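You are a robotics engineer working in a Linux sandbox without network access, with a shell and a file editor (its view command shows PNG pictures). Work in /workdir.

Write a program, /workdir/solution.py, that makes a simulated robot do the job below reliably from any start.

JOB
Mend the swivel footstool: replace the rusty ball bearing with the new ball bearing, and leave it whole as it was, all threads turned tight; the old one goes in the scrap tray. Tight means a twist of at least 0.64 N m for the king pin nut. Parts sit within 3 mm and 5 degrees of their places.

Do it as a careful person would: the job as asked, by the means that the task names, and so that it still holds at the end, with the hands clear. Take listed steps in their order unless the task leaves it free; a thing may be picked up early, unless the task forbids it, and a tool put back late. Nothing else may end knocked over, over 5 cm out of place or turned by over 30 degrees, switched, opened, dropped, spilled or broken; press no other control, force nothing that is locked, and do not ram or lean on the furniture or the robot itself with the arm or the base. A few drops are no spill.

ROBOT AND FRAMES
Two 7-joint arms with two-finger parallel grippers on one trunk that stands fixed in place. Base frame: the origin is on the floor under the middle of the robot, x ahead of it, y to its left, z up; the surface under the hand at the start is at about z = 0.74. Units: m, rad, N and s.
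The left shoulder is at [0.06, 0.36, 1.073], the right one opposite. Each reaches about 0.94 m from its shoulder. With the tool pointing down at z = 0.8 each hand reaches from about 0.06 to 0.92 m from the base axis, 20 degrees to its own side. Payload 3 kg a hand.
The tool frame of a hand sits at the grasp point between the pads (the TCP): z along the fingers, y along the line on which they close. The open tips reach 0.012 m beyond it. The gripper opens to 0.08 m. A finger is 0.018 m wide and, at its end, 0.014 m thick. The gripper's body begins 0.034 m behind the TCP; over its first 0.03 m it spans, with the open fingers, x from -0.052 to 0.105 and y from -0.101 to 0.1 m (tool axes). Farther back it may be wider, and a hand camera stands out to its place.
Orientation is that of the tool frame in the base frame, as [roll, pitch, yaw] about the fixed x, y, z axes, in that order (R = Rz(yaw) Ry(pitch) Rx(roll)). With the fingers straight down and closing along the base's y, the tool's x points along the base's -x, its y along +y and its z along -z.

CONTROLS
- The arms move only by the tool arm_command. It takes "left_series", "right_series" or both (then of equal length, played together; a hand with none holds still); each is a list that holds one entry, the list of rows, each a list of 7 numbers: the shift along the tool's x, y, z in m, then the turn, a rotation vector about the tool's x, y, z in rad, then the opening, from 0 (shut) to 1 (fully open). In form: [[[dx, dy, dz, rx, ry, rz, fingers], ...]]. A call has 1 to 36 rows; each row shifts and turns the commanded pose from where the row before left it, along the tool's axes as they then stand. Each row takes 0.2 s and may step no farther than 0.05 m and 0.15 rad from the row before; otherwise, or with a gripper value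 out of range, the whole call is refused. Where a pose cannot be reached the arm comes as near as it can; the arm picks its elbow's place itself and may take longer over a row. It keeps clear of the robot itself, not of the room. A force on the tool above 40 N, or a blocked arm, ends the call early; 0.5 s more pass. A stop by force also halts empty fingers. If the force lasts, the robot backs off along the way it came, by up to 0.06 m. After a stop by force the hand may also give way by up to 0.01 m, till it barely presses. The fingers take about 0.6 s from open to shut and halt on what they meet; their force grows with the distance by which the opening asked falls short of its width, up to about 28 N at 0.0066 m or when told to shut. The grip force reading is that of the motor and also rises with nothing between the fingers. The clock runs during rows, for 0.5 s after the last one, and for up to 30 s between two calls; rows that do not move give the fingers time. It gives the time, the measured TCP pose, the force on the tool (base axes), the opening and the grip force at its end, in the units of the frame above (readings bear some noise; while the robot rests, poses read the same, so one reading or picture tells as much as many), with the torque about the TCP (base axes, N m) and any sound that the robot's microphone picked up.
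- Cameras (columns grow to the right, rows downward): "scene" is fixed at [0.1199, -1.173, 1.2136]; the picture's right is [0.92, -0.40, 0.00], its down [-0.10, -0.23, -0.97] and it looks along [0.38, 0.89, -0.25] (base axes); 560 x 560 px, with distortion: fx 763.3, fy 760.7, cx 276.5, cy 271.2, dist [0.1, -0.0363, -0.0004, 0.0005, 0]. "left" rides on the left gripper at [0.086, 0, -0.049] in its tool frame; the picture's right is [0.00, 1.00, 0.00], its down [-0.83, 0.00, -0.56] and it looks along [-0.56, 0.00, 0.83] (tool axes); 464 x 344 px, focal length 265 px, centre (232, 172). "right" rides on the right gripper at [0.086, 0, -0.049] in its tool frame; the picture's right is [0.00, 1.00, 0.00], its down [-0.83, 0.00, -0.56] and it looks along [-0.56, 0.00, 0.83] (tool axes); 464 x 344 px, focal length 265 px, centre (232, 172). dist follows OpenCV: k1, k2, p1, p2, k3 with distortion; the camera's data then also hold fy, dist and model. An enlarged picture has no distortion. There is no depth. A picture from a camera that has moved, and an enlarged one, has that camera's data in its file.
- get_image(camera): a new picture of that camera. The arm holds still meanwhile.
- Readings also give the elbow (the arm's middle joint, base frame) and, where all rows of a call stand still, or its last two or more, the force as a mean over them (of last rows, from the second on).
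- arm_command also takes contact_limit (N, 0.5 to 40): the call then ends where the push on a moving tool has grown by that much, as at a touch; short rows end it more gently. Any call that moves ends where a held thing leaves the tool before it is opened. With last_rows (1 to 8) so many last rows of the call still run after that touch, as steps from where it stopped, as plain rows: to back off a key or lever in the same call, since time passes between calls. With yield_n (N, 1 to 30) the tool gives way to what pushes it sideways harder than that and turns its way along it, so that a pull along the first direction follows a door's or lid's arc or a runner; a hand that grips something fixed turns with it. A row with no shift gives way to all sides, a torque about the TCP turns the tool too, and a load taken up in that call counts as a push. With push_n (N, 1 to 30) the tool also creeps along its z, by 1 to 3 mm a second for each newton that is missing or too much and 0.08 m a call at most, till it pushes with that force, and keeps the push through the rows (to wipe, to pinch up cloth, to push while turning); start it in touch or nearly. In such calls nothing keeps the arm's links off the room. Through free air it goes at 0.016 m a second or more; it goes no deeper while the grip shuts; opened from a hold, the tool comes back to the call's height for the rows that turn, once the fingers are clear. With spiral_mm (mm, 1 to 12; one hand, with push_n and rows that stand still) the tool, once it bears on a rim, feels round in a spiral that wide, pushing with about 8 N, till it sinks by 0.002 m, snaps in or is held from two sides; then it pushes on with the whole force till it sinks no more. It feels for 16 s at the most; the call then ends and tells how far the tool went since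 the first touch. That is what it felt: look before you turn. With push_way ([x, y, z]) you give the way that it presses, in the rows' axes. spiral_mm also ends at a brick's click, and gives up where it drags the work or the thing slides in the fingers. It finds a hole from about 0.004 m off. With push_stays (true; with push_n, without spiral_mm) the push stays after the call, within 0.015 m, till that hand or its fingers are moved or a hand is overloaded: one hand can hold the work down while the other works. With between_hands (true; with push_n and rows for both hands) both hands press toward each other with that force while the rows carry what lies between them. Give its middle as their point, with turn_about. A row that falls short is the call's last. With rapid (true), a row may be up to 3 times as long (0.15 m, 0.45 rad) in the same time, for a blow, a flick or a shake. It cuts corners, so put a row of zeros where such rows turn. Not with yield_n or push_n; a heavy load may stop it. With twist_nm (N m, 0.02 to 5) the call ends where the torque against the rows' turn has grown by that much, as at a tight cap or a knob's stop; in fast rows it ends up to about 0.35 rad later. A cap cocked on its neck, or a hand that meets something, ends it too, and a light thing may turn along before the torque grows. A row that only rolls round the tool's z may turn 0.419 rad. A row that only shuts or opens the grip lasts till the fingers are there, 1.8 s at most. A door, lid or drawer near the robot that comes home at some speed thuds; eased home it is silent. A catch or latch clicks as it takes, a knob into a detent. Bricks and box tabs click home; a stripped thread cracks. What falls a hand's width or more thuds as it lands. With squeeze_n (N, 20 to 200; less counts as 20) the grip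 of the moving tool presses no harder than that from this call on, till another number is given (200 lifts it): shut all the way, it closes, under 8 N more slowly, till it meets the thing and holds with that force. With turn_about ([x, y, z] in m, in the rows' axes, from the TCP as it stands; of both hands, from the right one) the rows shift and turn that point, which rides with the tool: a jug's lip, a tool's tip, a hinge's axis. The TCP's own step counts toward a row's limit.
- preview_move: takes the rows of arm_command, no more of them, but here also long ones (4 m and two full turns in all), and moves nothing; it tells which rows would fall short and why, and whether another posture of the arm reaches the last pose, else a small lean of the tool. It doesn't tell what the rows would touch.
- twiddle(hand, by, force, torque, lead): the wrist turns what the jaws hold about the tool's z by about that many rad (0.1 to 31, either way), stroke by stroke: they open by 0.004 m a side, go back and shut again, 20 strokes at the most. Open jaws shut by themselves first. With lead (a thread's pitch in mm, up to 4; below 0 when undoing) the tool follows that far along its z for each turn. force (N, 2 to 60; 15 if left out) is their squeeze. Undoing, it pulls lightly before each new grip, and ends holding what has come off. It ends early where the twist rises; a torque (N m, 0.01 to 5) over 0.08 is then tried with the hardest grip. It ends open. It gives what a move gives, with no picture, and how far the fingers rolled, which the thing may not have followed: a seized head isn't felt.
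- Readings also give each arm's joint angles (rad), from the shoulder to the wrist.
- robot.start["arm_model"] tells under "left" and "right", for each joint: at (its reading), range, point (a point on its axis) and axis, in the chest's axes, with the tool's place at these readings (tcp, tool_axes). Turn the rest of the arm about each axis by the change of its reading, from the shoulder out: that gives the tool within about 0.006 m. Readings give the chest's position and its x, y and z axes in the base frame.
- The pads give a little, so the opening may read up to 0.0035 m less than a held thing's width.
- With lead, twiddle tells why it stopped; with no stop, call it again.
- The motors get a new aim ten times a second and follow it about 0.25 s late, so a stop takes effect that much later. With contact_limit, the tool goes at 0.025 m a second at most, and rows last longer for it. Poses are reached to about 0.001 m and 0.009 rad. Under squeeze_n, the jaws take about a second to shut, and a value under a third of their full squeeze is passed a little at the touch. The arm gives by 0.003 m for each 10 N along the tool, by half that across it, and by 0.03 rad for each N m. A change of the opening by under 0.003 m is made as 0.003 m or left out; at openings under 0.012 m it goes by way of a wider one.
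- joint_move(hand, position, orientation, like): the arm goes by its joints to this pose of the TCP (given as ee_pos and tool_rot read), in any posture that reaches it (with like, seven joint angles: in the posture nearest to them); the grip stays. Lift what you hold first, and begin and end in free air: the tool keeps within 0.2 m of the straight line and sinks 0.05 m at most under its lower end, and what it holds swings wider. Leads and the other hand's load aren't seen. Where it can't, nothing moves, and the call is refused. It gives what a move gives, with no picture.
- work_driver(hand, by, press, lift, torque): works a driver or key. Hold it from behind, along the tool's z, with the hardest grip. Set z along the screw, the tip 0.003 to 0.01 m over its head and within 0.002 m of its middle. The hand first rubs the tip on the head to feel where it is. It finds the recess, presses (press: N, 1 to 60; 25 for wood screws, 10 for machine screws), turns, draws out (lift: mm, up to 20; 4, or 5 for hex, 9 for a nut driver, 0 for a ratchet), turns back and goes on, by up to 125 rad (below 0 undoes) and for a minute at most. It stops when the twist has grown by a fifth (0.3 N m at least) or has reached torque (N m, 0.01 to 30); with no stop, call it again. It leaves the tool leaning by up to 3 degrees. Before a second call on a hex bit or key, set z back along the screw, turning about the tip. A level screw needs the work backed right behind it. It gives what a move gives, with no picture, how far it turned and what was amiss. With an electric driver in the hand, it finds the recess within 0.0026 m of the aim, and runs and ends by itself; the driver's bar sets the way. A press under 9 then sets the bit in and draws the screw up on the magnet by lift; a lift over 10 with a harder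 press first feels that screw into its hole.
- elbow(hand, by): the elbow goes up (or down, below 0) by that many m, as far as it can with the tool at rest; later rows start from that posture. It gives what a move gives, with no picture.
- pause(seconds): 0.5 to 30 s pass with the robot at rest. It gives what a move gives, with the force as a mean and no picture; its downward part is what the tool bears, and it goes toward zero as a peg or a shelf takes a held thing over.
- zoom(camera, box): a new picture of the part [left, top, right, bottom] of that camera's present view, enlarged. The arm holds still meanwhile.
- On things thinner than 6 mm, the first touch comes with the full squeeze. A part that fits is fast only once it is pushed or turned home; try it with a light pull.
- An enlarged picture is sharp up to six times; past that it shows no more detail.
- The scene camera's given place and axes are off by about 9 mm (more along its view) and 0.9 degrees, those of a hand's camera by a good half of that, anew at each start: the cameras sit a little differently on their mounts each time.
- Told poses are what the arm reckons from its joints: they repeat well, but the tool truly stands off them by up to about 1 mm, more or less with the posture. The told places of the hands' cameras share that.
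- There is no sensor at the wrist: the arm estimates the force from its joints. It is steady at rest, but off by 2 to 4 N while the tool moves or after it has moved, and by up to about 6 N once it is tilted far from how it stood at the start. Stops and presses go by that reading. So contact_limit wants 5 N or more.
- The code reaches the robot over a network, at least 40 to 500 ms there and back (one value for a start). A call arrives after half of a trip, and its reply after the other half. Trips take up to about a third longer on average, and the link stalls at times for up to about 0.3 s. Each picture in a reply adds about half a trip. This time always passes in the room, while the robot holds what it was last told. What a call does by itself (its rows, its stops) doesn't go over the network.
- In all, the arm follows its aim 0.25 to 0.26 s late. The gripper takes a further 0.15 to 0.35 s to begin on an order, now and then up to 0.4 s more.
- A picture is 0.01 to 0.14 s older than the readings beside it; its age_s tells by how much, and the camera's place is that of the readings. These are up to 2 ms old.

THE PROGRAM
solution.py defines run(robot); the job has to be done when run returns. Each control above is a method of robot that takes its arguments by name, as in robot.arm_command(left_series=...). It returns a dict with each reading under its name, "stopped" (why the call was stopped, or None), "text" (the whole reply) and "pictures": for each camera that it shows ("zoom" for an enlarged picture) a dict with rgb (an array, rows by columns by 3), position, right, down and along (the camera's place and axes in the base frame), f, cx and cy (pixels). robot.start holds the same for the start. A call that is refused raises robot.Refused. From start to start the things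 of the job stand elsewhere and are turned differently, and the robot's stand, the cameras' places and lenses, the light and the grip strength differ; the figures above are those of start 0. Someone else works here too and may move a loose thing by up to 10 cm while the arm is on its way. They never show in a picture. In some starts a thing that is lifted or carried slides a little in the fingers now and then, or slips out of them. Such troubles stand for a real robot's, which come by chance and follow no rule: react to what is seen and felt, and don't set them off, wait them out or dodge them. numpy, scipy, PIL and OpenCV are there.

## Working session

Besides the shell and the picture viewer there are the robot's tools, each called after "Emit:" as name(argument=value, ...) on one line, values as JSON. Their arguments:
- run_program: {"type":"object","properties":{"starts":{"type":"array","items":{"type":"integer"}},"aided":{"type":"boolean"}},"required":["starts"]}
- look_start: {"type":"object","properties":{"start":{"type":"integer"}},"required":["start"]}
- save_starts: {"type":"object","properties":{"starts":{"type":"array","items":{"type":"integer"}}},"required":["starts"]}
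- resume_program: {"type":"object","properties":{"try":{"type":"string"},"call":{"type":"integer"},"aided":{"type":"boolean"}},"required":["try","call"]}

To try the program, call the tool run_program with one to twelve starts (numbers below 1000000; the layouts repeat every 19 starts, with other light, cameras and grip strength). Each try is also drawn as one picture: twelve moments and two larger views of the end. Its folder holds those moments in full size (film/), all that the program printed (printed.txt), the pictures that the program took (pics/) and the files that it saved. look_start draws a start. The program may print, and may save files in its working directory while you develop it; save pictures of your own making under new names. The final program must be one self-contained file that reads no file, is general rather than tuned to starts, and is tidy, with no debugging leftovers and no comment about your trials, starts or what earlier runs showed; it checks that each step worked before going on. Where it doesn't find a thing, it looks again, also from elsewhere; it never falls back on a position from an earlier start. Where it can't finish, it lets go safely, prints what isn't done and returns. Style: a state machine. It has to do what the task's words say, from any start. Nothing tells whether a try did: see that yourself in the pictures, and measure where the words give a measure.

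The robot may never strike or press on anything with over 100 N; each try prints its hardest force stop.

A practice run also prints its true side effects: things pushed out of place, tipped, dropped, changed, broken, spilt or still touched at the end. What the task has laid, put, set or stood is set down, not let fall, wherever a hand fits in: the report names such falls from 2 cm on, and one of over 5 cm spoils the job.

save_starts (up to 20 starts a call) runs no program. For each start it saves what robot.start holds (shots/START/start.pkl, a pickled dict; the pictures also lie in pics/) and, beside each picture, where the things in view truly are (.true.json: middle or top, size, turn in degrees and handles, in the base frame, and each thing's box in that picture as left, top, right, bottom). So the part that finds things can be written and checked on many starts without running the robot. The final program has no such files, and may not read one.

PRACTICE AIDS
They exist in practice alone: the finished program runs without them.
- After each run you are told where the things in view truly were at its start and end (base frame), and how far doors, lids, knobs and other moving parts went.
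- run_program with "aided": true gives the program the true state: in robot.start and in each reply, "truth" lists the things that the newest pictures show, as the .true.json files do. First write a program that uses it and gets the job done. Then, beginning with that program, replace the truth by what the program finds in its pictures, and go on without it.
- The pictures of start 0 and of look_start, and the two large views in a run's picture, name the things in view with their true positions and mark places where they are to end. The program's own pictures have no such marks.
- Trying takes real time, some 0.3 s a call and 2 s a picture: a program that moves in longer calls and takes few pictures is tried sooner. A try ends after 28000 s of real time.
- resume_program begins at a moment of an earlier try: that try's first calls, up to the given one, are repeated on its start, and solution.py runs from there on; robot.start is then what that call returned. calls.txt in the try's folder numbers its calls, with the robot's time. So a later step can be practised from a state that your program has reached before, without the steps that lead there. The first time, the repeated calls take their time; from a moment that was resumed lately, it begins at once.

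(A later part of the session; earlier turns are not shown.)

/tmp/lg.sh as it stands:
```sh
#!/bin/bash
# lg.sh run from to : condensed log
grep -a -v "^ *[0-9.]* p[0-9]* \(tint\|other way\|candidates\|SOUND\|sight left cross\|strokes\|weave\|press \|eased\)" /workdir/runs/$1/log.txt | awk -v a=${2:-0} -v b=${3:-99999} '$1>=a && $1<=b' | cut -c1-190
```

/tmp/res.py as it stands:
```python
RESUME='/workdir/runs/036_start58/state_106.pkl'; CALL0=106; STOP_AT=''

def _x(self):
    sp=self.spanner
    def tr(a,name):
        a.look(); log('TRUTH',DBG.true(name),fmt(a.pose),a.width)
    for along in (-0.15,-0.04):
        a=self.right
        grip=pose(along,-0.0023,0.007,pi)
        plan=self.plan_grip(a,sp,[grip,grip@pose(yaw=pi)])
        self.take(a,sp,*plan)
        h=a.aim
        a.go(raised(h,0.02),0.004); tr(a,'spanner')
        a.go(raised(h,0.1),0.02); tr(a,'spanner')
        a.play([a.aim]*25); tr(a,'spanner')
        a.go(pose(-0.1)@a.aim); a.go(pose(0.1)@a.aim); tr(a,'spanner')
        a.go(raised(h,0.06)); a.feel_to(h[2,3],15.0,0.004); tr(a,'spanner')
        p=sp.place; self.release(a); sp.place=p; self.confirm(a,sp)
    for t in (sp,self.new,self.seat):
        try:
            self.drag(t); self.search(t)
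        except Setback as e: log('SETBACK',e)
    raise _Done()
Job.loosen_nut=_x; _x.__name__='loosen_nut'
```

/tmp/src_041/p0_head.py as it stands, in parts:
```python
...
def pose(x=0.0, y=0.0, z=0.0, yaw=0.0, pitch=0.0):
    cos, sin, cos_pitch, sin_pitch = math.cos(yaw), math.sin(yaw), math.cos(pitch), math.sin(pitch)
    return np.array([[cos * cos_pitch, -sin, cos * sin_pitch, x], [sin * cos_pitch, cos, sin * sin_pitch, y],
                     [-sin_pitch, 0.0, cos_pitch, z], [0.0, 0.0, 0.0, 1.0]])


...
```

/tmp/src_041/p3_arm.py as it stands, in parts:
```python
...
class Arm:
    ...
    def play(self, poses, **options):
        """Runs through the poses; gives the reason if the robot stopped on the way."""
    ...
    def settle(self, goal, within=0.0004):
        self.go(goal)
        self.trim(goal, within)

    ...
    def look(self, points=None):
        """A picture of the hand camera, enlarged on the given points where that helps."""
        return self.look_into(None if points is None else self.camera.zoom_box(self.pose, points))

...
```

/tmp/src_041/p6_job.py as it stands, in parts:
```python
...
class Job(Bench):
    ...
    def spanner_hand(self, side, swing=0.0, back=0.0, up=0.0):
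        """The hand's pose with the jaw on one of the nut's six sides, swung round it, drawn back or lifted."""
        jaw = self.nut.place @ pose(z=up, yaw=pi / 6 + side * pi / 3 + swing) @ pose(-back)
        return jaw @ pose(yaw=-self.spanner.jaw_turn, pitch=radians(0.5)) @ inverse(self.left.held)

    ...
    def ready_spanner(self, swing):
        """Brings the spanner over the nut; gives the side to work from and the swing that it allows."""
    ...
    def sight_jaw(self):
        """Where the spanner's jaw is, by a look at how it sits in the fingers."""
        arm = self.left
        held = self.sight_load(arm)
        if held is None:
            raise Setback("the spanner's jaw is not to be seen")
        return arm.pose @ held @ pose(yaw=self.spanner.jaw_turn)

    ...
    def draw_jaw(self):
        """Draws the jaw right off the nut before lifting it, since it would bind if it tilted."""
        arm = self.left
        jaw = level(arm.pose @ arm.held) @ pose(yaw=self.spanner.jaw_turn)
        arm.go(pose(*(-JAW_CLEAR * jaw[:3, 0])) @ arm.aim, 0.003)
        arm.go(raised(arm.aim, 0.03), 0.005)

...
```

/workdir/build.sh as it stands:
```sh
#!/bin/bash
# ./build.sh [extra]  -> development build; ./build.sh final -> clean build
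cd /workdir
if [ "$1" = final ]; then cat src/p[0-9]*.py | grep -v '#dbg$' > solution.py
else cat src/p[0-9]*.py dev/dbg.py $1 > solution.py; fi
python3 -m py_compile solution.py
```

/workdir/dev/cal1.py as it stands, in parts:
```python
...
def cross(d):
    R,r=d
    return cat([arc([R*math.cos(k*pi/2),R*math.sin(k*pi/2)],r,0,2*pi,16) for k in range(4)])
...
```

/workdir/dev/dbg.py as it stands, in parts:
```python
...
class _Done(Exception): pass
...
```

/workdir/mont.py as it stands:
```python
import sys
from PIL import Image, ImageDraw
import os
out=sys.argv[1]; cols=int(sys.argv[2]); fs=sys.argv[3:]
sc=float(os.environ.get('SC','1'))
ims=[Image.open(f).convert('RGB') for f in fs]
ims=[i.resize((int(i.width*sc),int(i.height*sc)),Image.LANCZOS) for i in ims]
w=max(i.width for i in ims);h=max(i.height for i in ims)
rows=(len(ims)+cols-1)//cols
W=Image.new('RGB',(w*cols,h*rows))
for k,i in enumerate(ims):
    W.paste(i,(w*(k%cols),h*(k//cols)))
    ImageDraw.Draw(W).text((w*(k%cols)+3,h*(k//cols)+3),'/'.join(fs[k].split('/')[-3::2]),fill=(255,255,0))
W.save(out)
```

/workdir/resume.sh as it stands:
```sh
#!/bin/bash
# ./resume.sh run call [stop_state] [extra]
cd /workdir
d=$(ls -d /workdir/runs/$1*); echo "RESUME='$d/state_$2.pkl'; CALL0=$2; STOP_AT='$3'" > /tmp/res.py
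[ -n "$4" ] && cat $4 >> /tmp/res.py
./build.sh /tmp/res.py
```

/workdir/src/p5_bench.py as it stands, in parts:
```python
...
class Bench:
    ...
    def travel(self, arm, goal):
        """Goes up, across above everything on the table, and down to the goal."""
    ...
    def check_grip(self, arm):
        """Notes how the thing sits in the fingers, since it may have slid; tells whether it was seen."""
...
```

```bash
cd /workdir; /tmp/lg.sh 042_start62 720 960 | grep -v STATE; echo; /tmp/lg.sh 042_start62 1322 1480 | grep -v STATE; echo;  /tmp/lg.sh 042_start66 1020 1080 | grep -v STATE
```

```text
 720.2 p87 sight left new bearing (760.2 79.8 750.4|-51.8° t0.3) q0.99 off [ 0.2 -0.3  1.4] TRUE(760 80 745 -130.0° tilt 0)
 725.9 p87 lowered False 0.7 tips 2.3
 727.4 p87 closed on new bearing 0.0484 40.3 (0.3 0.1 -5.3|0.1° t0.0) [-1.1 -1.5  1.4]
 729.2 p87 left STOP stopped in row 7 (left hand): the held thing left the tool; the commanded pose is now the measured one (760.0 79.6 779.8|-51.8° t0.4) [-1.9 -1.   1. ]
 729.2 p87 SETBACK the new bearing slipped out of the fingers 
 736.5 p89 sight left new bearing (760.8 77.1 751.4|-0.0° t0.2) q0.99 off [ 0.5 -0.2 -0. ] TRUE(760 79 745 -123.0° tilt 0)
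 740.2 p90 sight left new bearing (757.9 77.5 750.0|-0.0° t0.8) q0.99 off [-2.9  0.4 -1.3] TRUE(760 79 745 -123.0° tilt 0)
 740.2 p90 both views (758.9 77.9 756.1|-4.5° t1.2) [0.68 0.36] low 6.5
 745.0 p91 sight left new bearing (757.9 81.2 755.3|-53.1° t1.2) q0.25 off [-1.   3.4 -0.7] TRUE(760 79 745 -123.0° tilt 0)
 745.0 p91 SETBACK the new bearing is not where it was 
 751.8 p93 sight left new bearing (761.0 75.9 751.7|-0.0° t0.4) q0.99 off [ 1.1 -1.1  0.4] TRUE(760 79 745 -123.0° tilt 0)
 755.6 p94 sight left new bearing (758.3 77.5 750.3|0.0° t0.6) q0.97 off [-2.7  1.7 -1.4] TRUE(760 79 745 -123.0° tilt 0)
 755.6 p94 both views (759.2 76.7 755.3|-4.6° t2.3) [0.49 0.26] low 5.3
 760.0 p95 sight left new bearing (760.4 76.4 750.8|-140.3° t0.2) q0.99 off [ 0.6 -0.6 -0.8] TRUE(760 79 745 -123.0° tilt 0)
 769.7 p96 sight left new bearing (757.9 77.3 750.0|-140.3° t0.7) q0.98 off [-2.5  0.9 -0.7] TRUE(760 79 745 -123.0° tilt 0)
 769.7 p96 both views (758.8 76.7 754.2|-147.3° t0.2) [0.96 0.21] low 5.1
 774.0 p97 sight left new bearing (695.0 -77.2 892.8|164.6° t5.4) q0.23 off [ 1.8 -2.3 -1.4] TRUE(760 79 745 -123.0° tilt 0)
 774.0 p98 sight left new bearing (632.6 116.6 758.7|33.6° t40.1) q0.26 off [ 1.7 -0.5 -7.6] TRUE(760 79 745 -123.0° tilt 0)
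 776.2 p100 sight left new bearing (761.2 77.4 751.5|-0.0° t0.4) q1.00 off [ 0.3 -0.5 -0.7] TRUE(760 79 745 -123.0° tilt 0)
 781.4 p101 sight left new bearing (758.3 77.7 750.0|-0.0° t0.7) q0.98 off [-2.8  0.3 -1.5] TRUE(760 79 745 -123.0° tilt 0)
 781.4 p101 both views (759.7 79.5 756.3|-3.9° t0.7) [0.75 0.35] low 7.0
 789.3 p102 sight left new bearing (755.7 78.8 756.2|-3.1° t0.7) q0.28 off [-4.  -0.7 -0.1] TRUE(760 79 745 -123.0° tilt 0)
 789.3 p102 SETBACK the new bearing is not where it was 
 796.8 p104 sight left new bearing (760.5 77.3 751.2|0.0° t0.3) q1.00 off [ 0.3 -0.3 -1. ] TRUE(760 79 745 -123.0° tilt 0)
 802.0 p105 sight left new bearing (758.4 77.5 750.1|-0.0° t0.7) q0.98 off [-2.1  0.2 -1.1] TRUE(760 79 745 -123.0° tilt 0)
 802.0 p105 both views (759.4 78.8 754.8|-4.4° t1.0) [0.8 0.5] low 5.4
 811.4 p106 sight left new bearing (757.8 77.0 754.1|46.8° t0.6) q0.34 off [-1.6 -1.9 -0.7] TRUE(760 79 745 -123.0° tilt 0)
 811.4 p106 SETBACK the new bearing is not where it was 
 822.8 p108 sight right new bearing (759.6 79.4 750.4|-0.0° t0.3) q1.00 off [ 1.   1.1 -2.2] TRUE(760 79 745 -123.0° tilt 0)
 826.1 p109 sight right new bearing (760.3 79.3 750.2|-0.0° t0.2) q0.99 off [ 0.7 -0.1 -0.2] TRUE(760 79 745 -123.0° tilt 0)
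 826.1 p109 both views (759.3 79.2 751.5|3.8° t0.4) [0.95 0.86] low 2.3
 826.1 p109 drag new bearing (759.3 79.2 749.0|3.8° t0.0) left (747.1 66.7 756.9|-143.1° t0.0) [-56.57 -56.57  -0.  ]
 850.6 p111 sight left new bearing (748.3 18.7 751.1|0.0° t0.3) q0.99 off [ 0.2 -0.1 -0.7] TRUE(747 20 745 -122.0° tilt 0)
 855.3 p112 sight left new bearing (745.4 19.2 750.2|-0.0° t0.8) q0.98 off [-3.   0.6 -1. ] TRUE(747 20 745 -122.0° tilt 0)
 855.3 p112 both views (746.2 20.2 756.4|10.7° t0.2) [0.52 0.48] low 7.3
 858.6 p113 sight left new bearing (748.2 19.0 751.2|129.0° t0.3) q0.99 off [ 0.2  0.2 -0.8] TRUE(747 20 745 -122.0° tilt 0)
 867.1 p114 sight left new bearing (745.6 19.6 750.1|129.0° t0.6) q0.97 off [-2.7  0.6 -1.1] TRUE(747 20 745 -122.0° tilt 0)
 867.1 p114 both views (746.3 20.4 756.0|118.7° t0.6) [0.51 0.6 ] low 6.7
 867.1 p114 drag new bearing (746.3 20.4 756.0|118.7° t0.6) left (728.8 20.4 768.9|-26.9° t0.0) [-80.   0.  -0.]
 881.1 p114 pressed (729.7 20.2 762.4|-27.2° t0.2) [-0.6 -1.6 -0.1]
 887.2 p114 dragged (651.4 19.2 762.2|-27.1° t0.4) [ 3.  -1.   6.7]
 893.4 p116 sight left new bearing (670.8 17.1 750.2|0.0° t0.5) q1.00 off [-0.9  0.6  3.1] TRUE(670 19 745 -123.0° tilt 0)
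 897.3 p117 sight left new bearing (669.3 17.2 750.0|0.0° t0.6) q1.00 off [-1.5  0.1 -0.2] TRUE(670 19 745 -123.0° tilt 0)
 897.3 p117 both views (669.5 18.1 755.7|9.6° t1.1) [0.45 0.6 ] low 6.2
 901.6 p118 sight left new bearing (667.0 21.0 755.6|-36.2° t1.0) q0.19 off [-2.6  2.9 -0.1] TRUE(670 19 745 -123.0° tilt 0)
 901.6 p118 SETBACK the new bearing is not where it was 
 908.0 p120 sight left new bearing (671.3 16.4 751.5|-0.0° t0.3) q0.99 off [ 0.6 -0.2  0.8] TRUE(670 19 745 -123.0° tilt 0)
 911.1 p121 sight left new bearing (670.3 16.7 750.5|-0.0° t0.8) q0.99 off [-1.   0.3 -1. ] TRUE(670 19 745 -123.0° tilt 0)
 911.1 p121 both views (670.1 17.0 753.9|2.7° t1.0) [0.72 0.55] low 4.5
 915.7 p122 sight left new bearing (668.4 18.3 752.8|8.7° t0.3) q0.33 off [-1.7  1.3 -1.1] TRUE(670 19 745 -123.0° tilt 0)
 915.7 p122 SETBACK the new bearing is not where it was 
 923.5 p124 sight left new bearing (670.6 17.9 751.5|0.0° t0.3) q1.00 off [-0.1  0.1  0.1] TRUE(670 19 745 -123.0° tilt 0)
 927.0 p125 sight left new bearing (670.0 16.3 750.2|-0.0° t0.9) q0.99 off [-0.6 -1.5 -1.3] TRUE(670 19 745 -123.0° tilt 0)
 927.0 p125 both views (670.9 16.1 748.3|6.0° t1.0) [0.84 0.33] low -1.1
 929.1 p126 sight left new bearing (789.6 305.7 811.6|45.1° t2.6) q0.89 off [-11.1  -2.5  16.7] TRUE(670 19 745 -123.0° tilt 0)
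 929.1 p127 sight left new bearing (671.3 18.0 751.7|36.8° t0.3) q1.00 off [0.5 0.3 0.6] TRUE(670 19 745 -123.0° tilt 0)
 937.1 p128 sight left new bearing (669.9 17.1 750.2|36.8° t0.6) q1.00 off [-1.3 -0.9 -1.5] TRUE(670 19 745 -123.0° tilt 0)
 937.1 p128 both views (671.4 17.4 750.7|41.0° t0.5) [1.  0.2] low 1.4
 939.2 p129 sight left new bearing (636.8 125.5 723.6|-48.6° t31.2) q0.25 off [ 1.  -1.  -7.7] TRUE(670 19 745 -123.0° tilt 0)
 945.7 p131 sight right new bearing (669.8 19.0 750.0|0.0° t0.2) q1.00 off [ 1.1  2.  -4.5] TRUE(670 19 745 -123.0° tilt 0)
 948.6 p132 sight right new bearing (670.9 18.9 749.4|0.0° t0.3) q0.97 off [ 1.1 -0.1 -0.6] TRUE(670 19 745 -123.0° tilt 0)
 948.6 p132 both views (670.2 19.0 750.0|-3.1° t3.4) [0.5  0.62] low -0.4
 959.1 p133 sight left new bearing (669.9 18.7 750.4|-63.1° t0.3) q1.00 off [-0.3 -0.2  1.4] TRUE(670 19 745 -123.0° tilt 0)

1322.1 p159 left STOP stopped in row 12 (left hand): the held thing left the tool; the commanded pose is now the measured one (535.9 98.2 938.8|-8.0° t0.6) [-1.2 -1.   0.6]
1322.1 p159 SETBACK the spanner slipped out of the fingers 
1324.1 p161 sight left spanner (459.1 113.5 751.4|-178.9° t1.7) q0.96 off [-0.2 -0.1 -3. ] TRUE(549 118 745 -178.0° tilt 1)
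1333.9 p162 sight left spanner (457.7 116.3 751.8|-178.1° t5.0) q0.96 off [-1.5  2.7  0.4] TRUE(549 118 745 -178.0° tilt 1)
1333.9 p162 both views (459.3 114.1 760.9|-178.8° t7.5) [0.78 0.47] low 1.5
1346.2 p164 sight left spanner (457.5 113.5 758.8|-178.7° t7.2) q0.89 off [-1.8 -0.6 -2.1] TRUE(549 118 745 -178.0° tilt 1)
1352.8 p164 lowered False 0.5 tips 4.4
1354.3 p164 closed on spanner 0.0 31.5 (-81.5 -2.5 -5.3|-179.6° t0.4) [-2.5 -0.5  0.7]
1357.3 p164 SETBACK the fingers missed the spanner 
1368.3 p166 sight left spanner (457.3 115.5 757.1|-178.2° t6.9) q0.89 off [-0.3  2.  -1.8] TRUE(549 121 745 -177.0° tilt 1)
1373.7 p166 lowered False -0.2 tips 2.5
1375.2 p166 closed on spanner 0.0 32.4 (-82.0 -1.3 -4.9|179.8° t0.1) [-2.2 -1.2  4.4]
1378.1 p166 SETBACK the fingers missed the spanner 
1384.6 p167 pinch right (541.1 118.4 753.6|-178.0° t0.0) along -84 of (457.3 115.5 757.1|-178.2° t6.9)
1407.1 p167 lowered True 6.4 tips 7.9
1409.7 p167 closed on spanner 0.0 31.6 (83.8 -0.1 -3.7|-0.1° t7.0) [0.2 1.2 0.4]
1412.8 p167 SETBACK the fingers missed the spanner 
1423.4 p169 sight right spanner (459.6 102.9 746.4|-178.3° t1.3) q0.89 off [-0.4 -1.4  1.9] TRUE(551 106 745 -178.0° tilt 1)
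1430.0 p170 sight right spanner (461.2 103.3 752.5|-179.0° t5.2) q0.96 off [1.6 0.4 6. ] TRUE(551 106 745 -178.0° tilt 1)
1430.0 p170 both views (460.0 102.4 747.5|-178.4° t1.4) [0.82 0.93] low 0.6
1433.9 p170 ELBOW right -0.226 (360.0 -450.6 1056.7|0.1° t0.6) [0.586, -1.052, -0.777, 2.737, -0.667, 1.349, 0.298]
1434.9 p170 ELBOW right -0.222 (360.2 -449.8 1059.9|-0.0° t0.4) [0.59, -1.044, -0.761, 2.726, -0.661, 1.363, 0.302]
1437.8 p171 pinch left (583.9 105.8 753.6|1.6° t0.0) along -124 of (460.0 102.4 746.4|-178.4° t0.0)
1453.4 p171 lowered False -0.4 tips 1.2
1454.9 p171 closed on spanner 0.0164 40.6 (-123.8 0.4 -7.0|180.0° t0.1) [-0.8 -1.5  2.3]
1464.0 p171 peek 752 [([0.332, 0.117, 0.916], 139.0, 1)]
1476.0 p171 arc 134 of 138 (458.6 7.6 773.2|-41.2° t0.4) [-1.5 -1.6 -0.2]
1477.8 p171 laid out None (460.6 5.5 753.6|-41.2° t0.1) (460.0 5.0 753.6|-41.6° t0.0) 0.0164 [-0.7 -0.9 -0.2]

1027.5 p122 inserted True [-0.3  0.1  0. ] [ 0.9  1.4 -2.7]
1040.2 p124 sight left nut (492.9 225.3 749.3|25.9° t0.0) q0.06 off [-12.3  -4.4   1.1] TRUE(415 194 744 -166.0° tilt 0)
1040.2 p124 SETBACK the nut is not where it was 
1048.2 p134 sight left nut (415.3 193.8 745.4|13.3° t1.0) q0.89 off [-0.3  0.1  1.5] TRUE(415 194 744 -166.0° tilt 0)
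1054.0 p135 sight left nut (415.0 192.9 745.3|13.2° t0.7) q0.85 off [-0.3 -1.  -0.1] TRUE(415 194 744 -166.0° tilt 0)
1054.0 p135 both views (414.8 193.9 748.9|13.2° t1.1) [0.7  0.75] low 0.6
1066.6 p137 sight left nut (414.1 194.5 747.9|133.2° t0.0) q0.85 off [-0.7  0.6 -0.3] TRUE(415 194 744 -166.0° tilt 0)
1071.3 p137 lowered False 0.0 tips 1.4
1072.9 p137 closed on nut 0.0163 37.0 (0.3 0.1 -5.4|-30.1° t0.3) [ 1.2 -0.8  1.2]
```

```bash
cd /workdir; for d in runs/036_start* runs/042_start* runs/041_start*; do echo "$(basename $d) felt $(grep -a 'nut felt' $d/log.txt | awk '{printf "%.1f ", 1000*$6}') :: $(grep -a -E 'weave|jaw in' $d/log.txt | awk '{ if ($3=="weave") printf "%s,", $4; else printf "[%s]  ", $5}')"; done; sed -n '/def note/,/def tiles/p' src/p5_bench.py; grep -a -E "calibrated" runs/042_start6[27]/log.txt | cut -c1-220
```

```text
036_start40 felt 884.4  :: 10.3,[1.2]  11.3,[1.1]  
036_start43 felt 884.9  :: 10.4,[1.8]  10.3,[1.4]  
036_start46 felt 884.8  :: 11.4,[1.5]  11.9,[0.9]  12.3,[1.7]  
036_start48 felt 884.6  :: 11.4,[1.6]  11.4,[1.7]  
036_start50 felt 884.7  :: 18.6,10.2,[0.6]  11.3,[1.3]  
036_start51 felt 885.2  :: 10.2,[1.6]  11.5,[1.6]  11.2,[1.4]  
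036_start53 felt 885.5  :: 18.7,9.9,[1.3]  18.0,10.4,[0.7]  
036_start54 felt 884.9  :: 10.6,[1.6]  11.0,[1.1]  
036_start55 felt 885.2  :: 10.0,[1.1]  11.5,[1.4]  
036_start56 felt 884.9  :: 11.1,[1.4]  11.0,[1.0]  
036_start57 felt 884.8  :: 11.6,[1.8]  11.2,[1.6]  11.7,[1.5]  
036_start58 felt 884.7  :: 18.2,17.8,16.5,[0.4]  18.5,9.9,[0.7]  
042_start59 felt 884.6  :: 11.2,[1.5]  11.8,[1.4]  10.4,[1.3]  
042_start60 felt 885.3  :: 10.9,[1.4]  18.7,10.9,[0.2]  
042_start61 felt 885.0  :: 10.0,[1.5]  
042_start62 felt 884.9  :: 11.3,[1.4]  11.5,[1.4]  
042_start63 felt 884.6  :: 14.0,14.0,10.5,[0.7]  11.7,[1.6]  
042_start64 felt 884.5  :: 11.7,[1.6]  11.5,[1.2]  12.1,[1.7]  10.3,[1.3]  10.8,[1.5]  11.4,[1.5]  18.4,10.5,[0.7]  10.7,[1.4]  10.6,[0.9]  10.3,[1.4]  11.3,[0.8]  
042_start65 felt 884.9  :: 11.1,[1.6]  11.4,[0.8]  
042_start66 felt 884.7  :: 11.5,[1.5]  11.8,[1.0]  12.5,[1.2]  
042_start67 felt 884.4  :: 18.8,11.3,[8.9]  19.2,18.9,18.5,[17.3]  18.5,10.4,[7.9]  17.1,11.5,[0.5]  18.6,12.0,[8.3]  18.5,12.3,[7.4]  18.8,16.8,16.7,[14.8]  17.9,12.0,[0.3]  
042_start68 felt 885.1  :: 10.6,[1.5]  11.6,[1.5]  11.1,[1.1]  
042_start69 felt 884.7  :: 10.4,[1.2]  10.6,[1.1]  10.4,[1.4]  
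042_start70 felt 884.4  :: 18.7,18.1,10.6,[0.7]  10.0,[1.0]  11.1,[1.6]  
041_start14 felt 884.0  :: 
041_start18 felt 884.3  :: 19.0,11.5,[9.3]  
041_start2 felt 885.3  :: 
041_start23 felt 884.5  :: 
041_start27 felt 883.8  :: 10.8,[1.3]  
041_start29 felt 884.8  :: 
041_start34 felt 884.9  :: 11.2,[1.4]  
041_start4 felt 884.4  :: 
041_start5 felt 884.9  :: 10.8,[1.1]  10.7,[1.0]  
041_start54 felt 884.9  :: 
041_start7 felt 884.5  :: 
041_start8 felt 884.6  :: 18.5,16.7,16.6,[15.3]  
    def note(self, thing, place):
        """Notes a thing's pose; if it lies flat on the table as far as a camera can tell, it is taken to do so."""
        flat = pose(*place[:2, 3], TABLE + thing.height, yaw_of(place))
        rise = transform(place - flat, thing.shape.points)[:, 2]
        if abs(rise.mean()) < 0.003 and np.ptp(rise) < 0.008 and tilt_of(place) < radians(15):
            thing.place = flat
        else:
            thing.place = level(place) if thing.on_stool else place

    def confirm(self, arm, thing):
        """Makes sure that the thing is still where it was, and notes its exact place."""
        found = self.sight(arm, thing, thing.place, 0.015, least=FAIR if self.is_askew(thing) else SURE)
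        if not found:
            thing.lose(thing.place)
            raise Setback(f"the {thing.name} is not where it was")
        turn = 0.0 if thing.period else yaw_of(inverse(found.place) @ thing.place)
        self.note(thing, found.place @ pose(yaw=turn))

    def tiles(self, arm, thing):
runs/042_start62/log.txt:  56.7 p22 calibrated right [-1.91 -4.46 -0.96  6.98 -3.27 -1.54] (636.6 -173.6 746.4|-79.3° t0.2) [0.95, 0.92, 0.87, 0.93, 0.93, 0.86]
runs/042_start62/log.txt:  81.6 p29 calibrated left [  7.93   4.64 -10.63  -5.54  -5.39 -10.9 ] (769.8 298.5 908.9|-81.8° t0.1) [1.0, 1.0, 1.0, 1.0, 0.99, 0.99]
runs/042_start62/log.txt: 165.7 p43 calibrated left [  8.85   5.51 -11.38  -6.48 -11.58  -4.96] (769.8 298.4 884.9|37.8° t0.1) [0.98, 1.0, 0.98, 0.92, 0.92, 0.67, 0.99]
runs/042_start67/log.txt:  57.2 p22 calibrated right [-2.99  1.48 -8.02  2.72 -2.96  0.74] (538.2 -67.5 746.4|-117.8° t0.2) [0.97, 0.95, 0.97, 0.97, 0.96, 0.98]
runs/042_start67/log.txt:  81.1 p29 calibrated left [ 2.67 -3.35 -7.44 -7.13  6.24 -6.51] (640.2 352.0 908.9|-120.8° t0.1) [0.89, 1.0, 1.0, 1.0, 0.99, 0.99]
runs/042_start67/log.txt: 141.4 p40 calibrated left [ 2.84 -2.58 -7.73 -5.86  5.21 -7.93] (640.3 351.7 884.4|-0.7° t0.0) [0.96, 1.0, 0.99, 0.99, 0.92, 0.65, 0.82]
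```

```bash
cd /workdir; cat src/p2_vision.py
```

```text
# ---------------------------------------------------------------- vision

def camera_pose(picture):
    axes = np.stack([picture["right"], picture["down"], picture["along"]], 1)
    left, _, right = np.linalg.svd(axes)
    matrix = np.eye(4)
    matrix[:3, :3] = left @ right
    matrix[:3, 3] = picture["position"]
    return matrix


class Camera:
    """A hand camera: its told place on the hand and the correction found for it."""

    def __init__(self, picture, hand):
        self.on_hand = inverse(hand) @ camera_pose(picture)
        self.mount = self.expected_mount = np.zeros(6)
        self.mount_spread = np.array([0.004, 0.004] + [0.008] * 4)
        self.calibrated = False
        self.table_tints = []
        self.focal = picture["f"]
        self.centre = np.array([picture["cx"], picture["cy"]])
        self.size = np.array(picture["rgb"].shape[1::-1])

    def place(self):
        """Where it truly sits on the hand."""
        return self.on_hand @ from_twist(self.mount)

    def zoom_box(self, hand, points):
        """The part of the view that shows these points, or None for all of it."""
        local = transform(inverse(hand @ self.place()), points)
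        pixels = self.centre + self.focal * local[:, :2] / np.maximum(local[:, 2:], 0.01)
        low, high = np.clip([pixels.min(0), pixels.max(0)], 0, self.size)
        share = max(((high - low) / self.size).max(), 1 / 6)
        if share > 0.85:
            return None
        extent = np.ceil(self.size * share)
        corner = np.clip(np.round((low + high - extent) / 2), 0, self.size - extent)
        return [int(value) for value in (*corner, *(corner + extent))]


class View:
    """One picture of a hand camera."""

    def __init__(self, picture, camera, hand, opening):
        self.image = np.asarray(picture["rgb"], np.float32)
        self.camera, self.hand, self.told = camera, hand, hand @ camera.on_hand
        self.focal = picture["f"]
        self.centre = np.array([picture["cx"], picture["cy"]])
        self.open_sight = np.ones(self.image.shape[:2], np.uint8)
        self.open_sight[[0, -1]] = self.open_sight[:, [0, -1]] = 0
        for side in (-1, 1):
            for section in FINGER_SECTIONS:
                corners = [(x, side * (opening / 2 + y), z) for y, z in section for x in (-0.011, 0.011)]
                pixels = self.project(transform(self.hand, corners))
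                cv2.fillConvexPoly(self.open_sight, cv2.convexHull(pixels.astype(np.int32)), 0)

    def pose(self, mount=None):
        return self.told @ from_twist(self.camera.mount if mount is None else mount)

    def project(self, points, mount=None):
        local = transform(inverse(self.pose(mount)), points)
        return self.centre + self.focal * local[..., :2] / np.maximum(local[..., 2:], 1e-3)

    def at_height(self, point, height):
        """Where the line of sight through a point is at this height."""
        eye = self.pose()[:3, 3]
        return eye + (point - eye) * (height - eye[2]) / (point[..., 2:] - eye[2])

    def pixel_size(self, point):
        return np.linalg.norm(point - self.pose()[:3, 3], axis=-1) / self.focal

    def faces(self, outline, place):
        """How squarely the camera looks at a thing's top face: 1 from straight above it, 0 edge on."""
        ray = self.pose()[:3, 3] - transform(place, outline.points.mean(0))
        return ray @ place[:3, 2] / np.linalg.norm(ray)

    def in_sight(self, pixels):
        height, width = self.open_sight.shape
        column = np.clip(pixels[..., 0], 0, width - 1).astype(int)
        row = np.clip(pixels[..., 1], 0, height - 1).astype(int)
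        return self.open_sight[row, column] > 0

    def sample(self, pixels, image=None):
        """The colours at an array of pixels of any shape."""
        flat = np.clip(pixels.reshape(len(pixels), -1, 2) - 0.5, -5, 5000).astype(np.float32)
        colours = cv2.remap(self.image if image is None else image, flat[..., 0], flat[..., 1],
                            cv2.INTER_LINEAR, borderMode=cv2.BORDER_REPLICATE)
        return colours.reshape(*pixels.shape[:-1], 3)

    def smoothed(self, point, cell):
        return cv2.GaussianBlur(self.image, (0, 0), max(0.5, 0.45 * cell / self.pixel_size(point)))

    def streaks(self, height):
        """The thin bright things in the picture, each as the points that its pixels show at this height."""
        ridges = cv2.morphologyEx(self.image.min(2), cv2.MORPH_TOPHAT, np.ones((11, 11))) * self.open_sight
        count, patches = cv2.connectedComponents((ridges > 35).astype(np.uint8))
        for mask in (patches == patch for patch in range(1, count)):
            if mask.sum() > 200 and np.median(ridges[mask]) > 55:
                rays = np.c_[(np.argwhere(mask)[:, ::-1] + 0.5 - self.centre) / self.focal, np.ones(mask.sum())]
                yield self.at_height(transform(self.pose(), rays), height)

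    def facing(self, outline, place):
        """The points and tangents of an outline that are not hidden by its own walls."""
        eye = transform(inverse(place), self.pose()[:3, 3])
        rays = eye - outline.points
        shown = (rays * outline.walls).sum(1) >= 0.1 * np.linalg.norm(rays, axis=1) * outline.walls.any(1)
        return outline.points[shown], outline.tangents[shown]


def edge_field(image):
    """Edge direction (as a doubled angle) weighted by a strength that saturates at 1."""
    image = cv2.GaussianBlur(image, (0, 0), 0.7)
    gx = cv2.Sobel(image, cv2.CV_32F, 1, 0, scale=1 / 8)
    gy = cv2.Sobel(image, cv2.CV_32F, 0, 1, scale=1 / 8)
    xx, yy, xy = (cv2.transform(term, np.full((1, 3), 1 / 3)) for term in (gx * gx, gy * gy, gx * gy))
    strength = np.sqrt(xx + yy) + 1e-3
    return np.dstack([xx - yy, 2 * xy]) / (strength * (strength + 4.0))[..., None]


def match(view, outline, guesses, reach, cell, plane):
    """Slides the outline round each guess, along the x and y of a plane; gives (score, pose), best first."""
    into_plane = inverse(plane)
    eye, middle = (into_plane @ view.pose())[:3, 3], transform(into_plane @ guesses[0], outline.points.mean(0))
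    depth, steps = eye[2] - middle[2], int(reach / cell)
    drawings = []
    for guess in guesses:
        points, tangents = view.facing(outline, guess)
        rays = transform(into_plane @ guess, [points, points + 1e-4 * tangents]) - eye
        if rays[..., 2].max() < -0.012:
            here, ahead = rays[..., :2] * depth / -rays[..., 2:]
            doubled = 2 * np.arctan2(*(ahead - here).T[::-1])
            drawings.append((np.round(here / cell).astype(int), doubled, guess, -rays[..., 2].mean() / depth))
    if not drawings:
        return []
    every = np.vstack([drawing[0] for drawing in drawings])
    low, high = every.min(0) - steps - 2, every.max(0) + steps + 3
    x, y = np.meshgrid(*(eye[axis] + np.arange(low[axis], high[axis]) * cell for axis in (0, 1)))
    pixels = view.project(transform(plane, np.dstack([x, y, np.full_like(x, middle[2])])))
    image = view.sample(pixels, view.smoothed(transform(plane, middle), cell))
    field = edge_field(image) * view.in_sight(pixels)[..., None]
    found = []
    for cells, doubled, guess, scale in drawings:
        corner, (width, height) = cells.min(0), np.ptp(cells, axis=0) + 1
        template = np.zeros((height, width, 2), np.float32)
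        np.add.at(template, tuple((cells - corner).T[::-1]), -np.stack([np.cos(doubled), np.sin(doubled)], 1))
        left, top = corner - steps - low
        window = field[top:top + height + 2 * steps, left:left + width + 2 * steps]
        scores = cv2.matchTemplate(window, template, cv2.TM_CCORR) / len(cells)
        for _ in range(1 if steps < 30 else 2):
            _, score, _, peak = cv2.minMaxLoc(scores)
            found.append((score, pose(*plane[:3, :2] @ np.subtract(peak, steps) * cell * scale) @ guess))
            cv2.circle(scores, peak, 8, -1.0, -1)
    return sorted(found, key=lambda item: -item[0])


Edges = namedtuple("Edges", "view points pixels normals noise quality")


def find_edges(view, outline, place, reach):
    """The edge nearest to each point of the outline, sought across it as far as reach."""
    points, tangents = view.facing(outline, place)
    pixels = view.project(transform(place, points))
    seen = view.in_sight(pixels)
    points, tangents, pixels = points[seen], tangents[seen], pixels[seen]
    if len(points) < 8:
        return Edges(view, points, pixels, pixels, np.ones(len(points)), 0.0)
    along = view.project(transform(place, points + 1e-4 * tangents)) - pixels
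    along /= np.linalg.norm(along, axis=1, keepdims=True)
    normals = along[:, ::-1] * [1, -1]
    size = view.pixel_size(transform(place, points))
    reach = max(2.0, reach / np.median(size))
    offsets = np.arange(-reach - 3, reach + 3.01, 0.5)
    strip = view.sample(pixels[:, None, None] + offsets[:, None, None] * normals[:, None, None]
                        + np.array([-2.0, 0.0, 2.0])[:, None] * along[:, None, None])
    slope = np.linalg.norm(gaussian_filter1d(strip.mean(2), 1.6, axis=1, order=1), axis=2) * 2 / math.sqrt(3)
    peaks = (slope >= np.roll(slope, 1, 1)) & (slope >= np.roll(slope, -1, 1)) & (np.abs(offsets) <= reach)
    worth = peaks * slope / (slope + 10.0) * np.exp(-0.5 * (offsets / (0.7 * reach)) ** 2)
    index, best = np.arange(len(points)), np.clip(worth.argmax(1), 1, len(offsets) - 2)
    before, peak, after = (slope[index, best + step] for step in (-1, 0, 1))
    shift = offsets[best] + 0.25 * (before - after) / np.minimum(before - 2 * peak + after, -1e-6)
    sideways = np.linalg.norm(strip[index, best, 2] - strip[index, best, 0], axis=1) / 4 / math.sqrt(3)
    good = peaks[index, best] & (peak > 1.5) & (sideways < 0.5 * peak)
    close = np.abs(shift) < np.maximum(0.8, outline.slack / size)
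    quality = (good * close * np.minimum(peak / 4, 1)).sum() / max(len(points), 0.5 * len(seen))
    return Edges(view, points[good], (pixels + shift[:, None] * normals)[good], normals[good],
                 np.hypot(0.3, 0.3 * outline.slack / size[good]), quality)


def solve(edge_sets, place, expected, spread, softness=1.0, camera=None):
    """The pose that lays the outline on its edges; with a camera, also that camera's mount."""
    state = to_twist(inverse(expected) @ place)
    prior, spread = np.zeros(6), np.asarray(spread, float)
    if camera:
        state, prior = np.r_[state, camera.mount], np.r_[prior, camera.expected_mount]
        spread = np.r_[spread, camera.mount_spread]

    def misfit(values):
        trial, mount = expected @ from_twist(values[:6]), values[6:] if camera else None
        return np.concatenate([
            ((e.view.project(transform(trial, e.points), mount) - e.pixels) * e.normals).sum(1) / e.noise
            for e in edge_sets])

    for _ in range(4):
        errors = misfit(state)
        slopes = np.stack([(misfit(state + step) - errors) / 1e-6 for step in np.eye(len(state)) * 1e-6], 1)
        weighted = slopes.T * 0.25 / (1 + (errors / (1.5 * softness)) ** 2)
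        state = state - np.linalg.solve(weighted @ slopes + np.diag(spread ** -2.0),
                                        weighted @ errors + (state - prior) * spread ** -2.0)
    if camera:
        camera.mount = state[6:]
    return expected @ from_twist(state[:6])


Sighting = namedtuple("Sighting", "place quality edges")


def refine(view, outline, place, cell, spread):
    """Fits the outline closely, from a pose that is right to about a cell.

    Seen edge on, an outline would fit any straight edge; such a fit counts for nothing.
    """
    expected = place
    for reach, softness in ((2.5, 4.0), (1.5, 2.0), (1.0, 1.0), (0.6, 1.0)):
        place = solve([find_edges(view, outline, place, reach * cell)], place, expected, spread, softness)
    edges = find_edges(view, outline, place, 0.6 * cell)
    return Sighting(place, edges.quality if view.faces(outline, place) > 0.3 else 0.0, edges)


def locate(view, outline, guesses, reach, cell, spread, tries=4):
    """The best close fit of the outline round the guesses."""
    fits = [refine(view, outline, place, cell, spread)
            for _, place in match(view, outline, guesses, reach, cell, guesses[len(guesses) // 2])[:tries]]
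    return max(fits, key=lambda fit: fit.quality, default=Sighting(guesses[0], 0.0, None))
```

```bash
cd /workdir; python3 pic.py 042_start67 3 49 53 63 131 135 139; ls /tmp/*.png | head; cat pic.py
```

```text
153 [(49, '165_zoom.png'), (53, '197_zoom.png'), (63, '256_zoom.png'), (131, '652_zoom.png'), (135, '672_zoom.png'), (139, '702_zoom.png')]
/tmp/032_start20.png
/tmp/035_start27.png
/tmp/a.png
/tmp/b.png
/tmp/d0.png
/tmp/d1.png
import sys,glob,subprocess,os
d=glob.glob('runs/'+sys.argv[1]+'*')[0]
fs=sorted([f for f in glob.glob(d+'/pics/*.png') if '/000_' not in f],key=lambda f:int(os.path.basename(f).split('_')[0]))
cols=int(sys.argv[2]); sel=[]
for a in sys.argv[3:]:
    if '-' in a: x,y=map(int,a.split('-')); sel+=list(range(x,y+1))
    else: sel.append(int(a))
print(len(fs),[(n,os.path.basename(fs[n-1])) for n in sel])
subprocess.run(['python3','mont.py','/tmp/a.png',str(cols)]+[fs[n-1] for n in sel])
```

View /tmp/a.png

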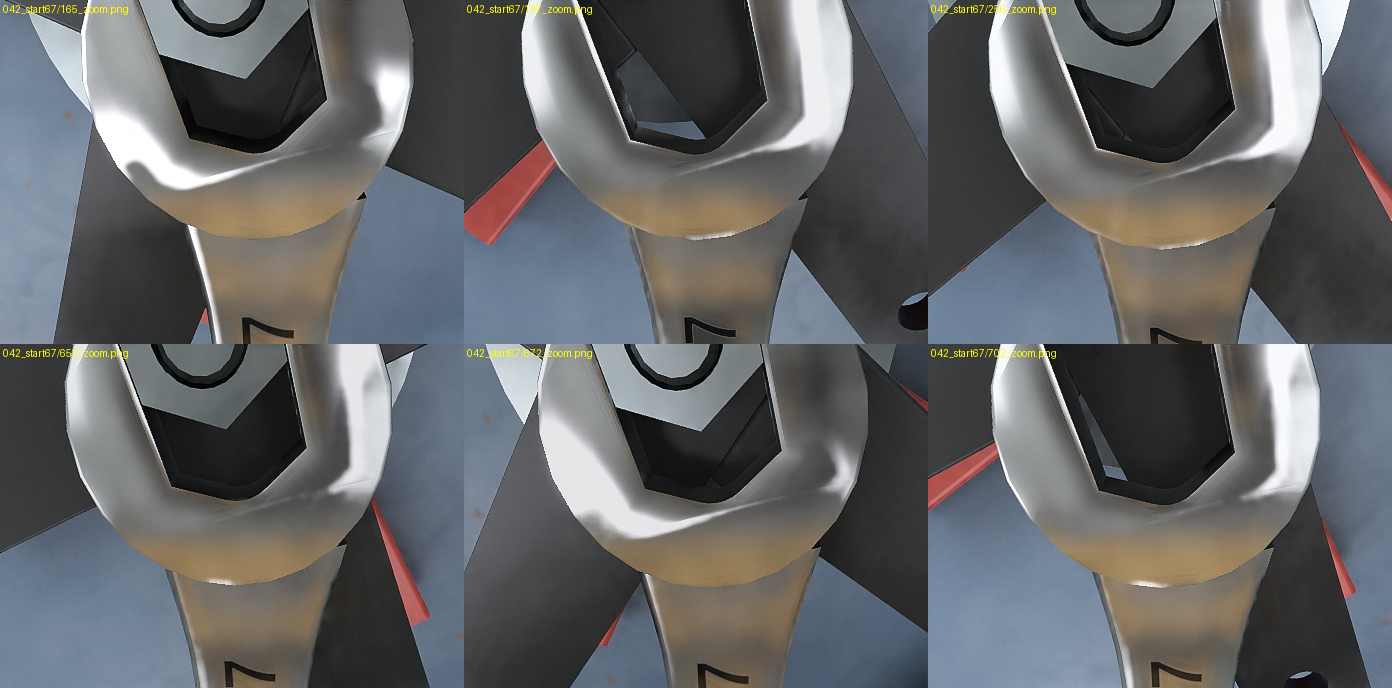

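```bash
cd /workdir; grep -a STATE runs/042_start67/log.txt | head -12; cat > /tmp/e.py <<'EOF'

def _exp(self):
    arm=self.left
    for up,side_off in ((0,0),(0.0012,0),(0.0024,0)):
        side,_=self.ready_spanner(radians(45))
        self.travel(arm, self.spanner_hand(side, 0, JAW_CLEAR + 0.002, 0.015))
        self.check_grip(arm)
        arm.settle(self.spanner_hand(side, 0, JAW_CLEAR + 0.002, 0.004), 0.001)
        arm.settle(self.spanner_hand(side, 0, JAW_CLEAR, up), 0.0005)
        ahead = (self.spanner_hand(side) - self.spanner_hand(side, 0, 1.0))[:3, 3]
        across = np.cross([0, 0, 1], ahead); R=np.array([ahead,across,[0,0,1]])
        arm.play([arm.aim]*3); f0,t0=arm.force,arm.torque
        log('TRY up',up,'nut',fmt(self.nut.place))
        for k in range(24):
            arm.play([pose(*ahead*0.001)@arm.aim]*2)
            d=R@(self.spanner_hand(side)-arm.pose)[:3,3]*1000
            log('  step',d,'F',R@(arm.force-f0),'T',R@(arm.torque-t0))
            if abs(arm.force-f0).max()>12 or d[0]<1: break
        self.sight_jaw()
        arm.look()
        self.draw_jaw()
    raise _Done()
Job.loosen_nut=_exp; _exp.__name__='loosen_nut'
EOF
./resume.sh 042_start67 $(grep -a "STATE loosen_nut" runs/042_start67/log.txt | sed -n 2p | awk '{print $6}') none /tmp/e.py
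```

```text
   0.0 p0 STATE survey call 4 real 3 rss 91
  34.2 p16 STATE study_spanner call 36 real 61 rss 105
  57.2 p22 STATE study_seat call 48 real 81 rss 113
  81.1 p29 STATE lift_seat call 65 real 107 rss 115
 113.3 p32 STATE study_nut call 85 real 155 rss 115
 146.8 p41 STATE loosen_nut call 110 real 190 rss 116
 162.8 p43 STATE loosen_nut call 121 real 204 rss 116
 191.8 p47 STATE recover call 140 real 249 rss 116
 191.8 p47 STATE tidy call 140 real 249 rss 116
 191.8 p47 STATE loosen_nut call 140 real 249 rss 116
 191.8 p47 STATE loosen_nut call 140 real 249 rss 116
 227.5 p51 STATE recover call 169 real 304 rss 116
```

Emit:
resume_program(try="042_start67", call=121, aided=true)

```text
start 67: the program ran to its end; ended at 292 s after 123 calls; force stops 0; side effects: swivel spanner is still touched; picture: runs/044_start67/film.png
truly, at the start (base frame, m): footstool base middle [0.64, 0.352, 0.812], turned -121.0 degrees; new ball bearing middle [0.699, 0.08, 0.745], turned -105.0 degrees; seat cross middle [0.64, 0.352, 0.871], turned -121.0 degrees; round wooden seat middle [0.64, 0.352, 0.886], turned -121.0 degrees; king pin nut middle [0.64, 0.352, 0.88], turned -121.0 degrees; swivel scrap top [0.755, -0.107, 0.744], turned -104.0 degrees; spanner middle [0.579, 0.014, 0.745], turned -117.0 degrees
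truly, at the end (base frame, m): footstool base middle [0.639, 0.342, 0.812], turned -119.0 degrees; new ball bearing middle [0.699, 0.08, 0.745], turned -105.0 degrees; bearing ring middle [0.638, 0.342, 0.862], turned -121.0 degrees; seat cross middle [0.639, 0.343, 0.871], turned -127.0 degrees; round wooden seat middle [0.446, 0.59, 0.763], turned -149.0 degrees; king pin nut middle [0.639, 0.342, 0.88], turned -119.0 degrees; swivel scrap top [0.755, -0.107, 0.744], turned -104.0 degrees; spanner middle [0.662, 0.456, 0.915], turned -104.0 degrees
```

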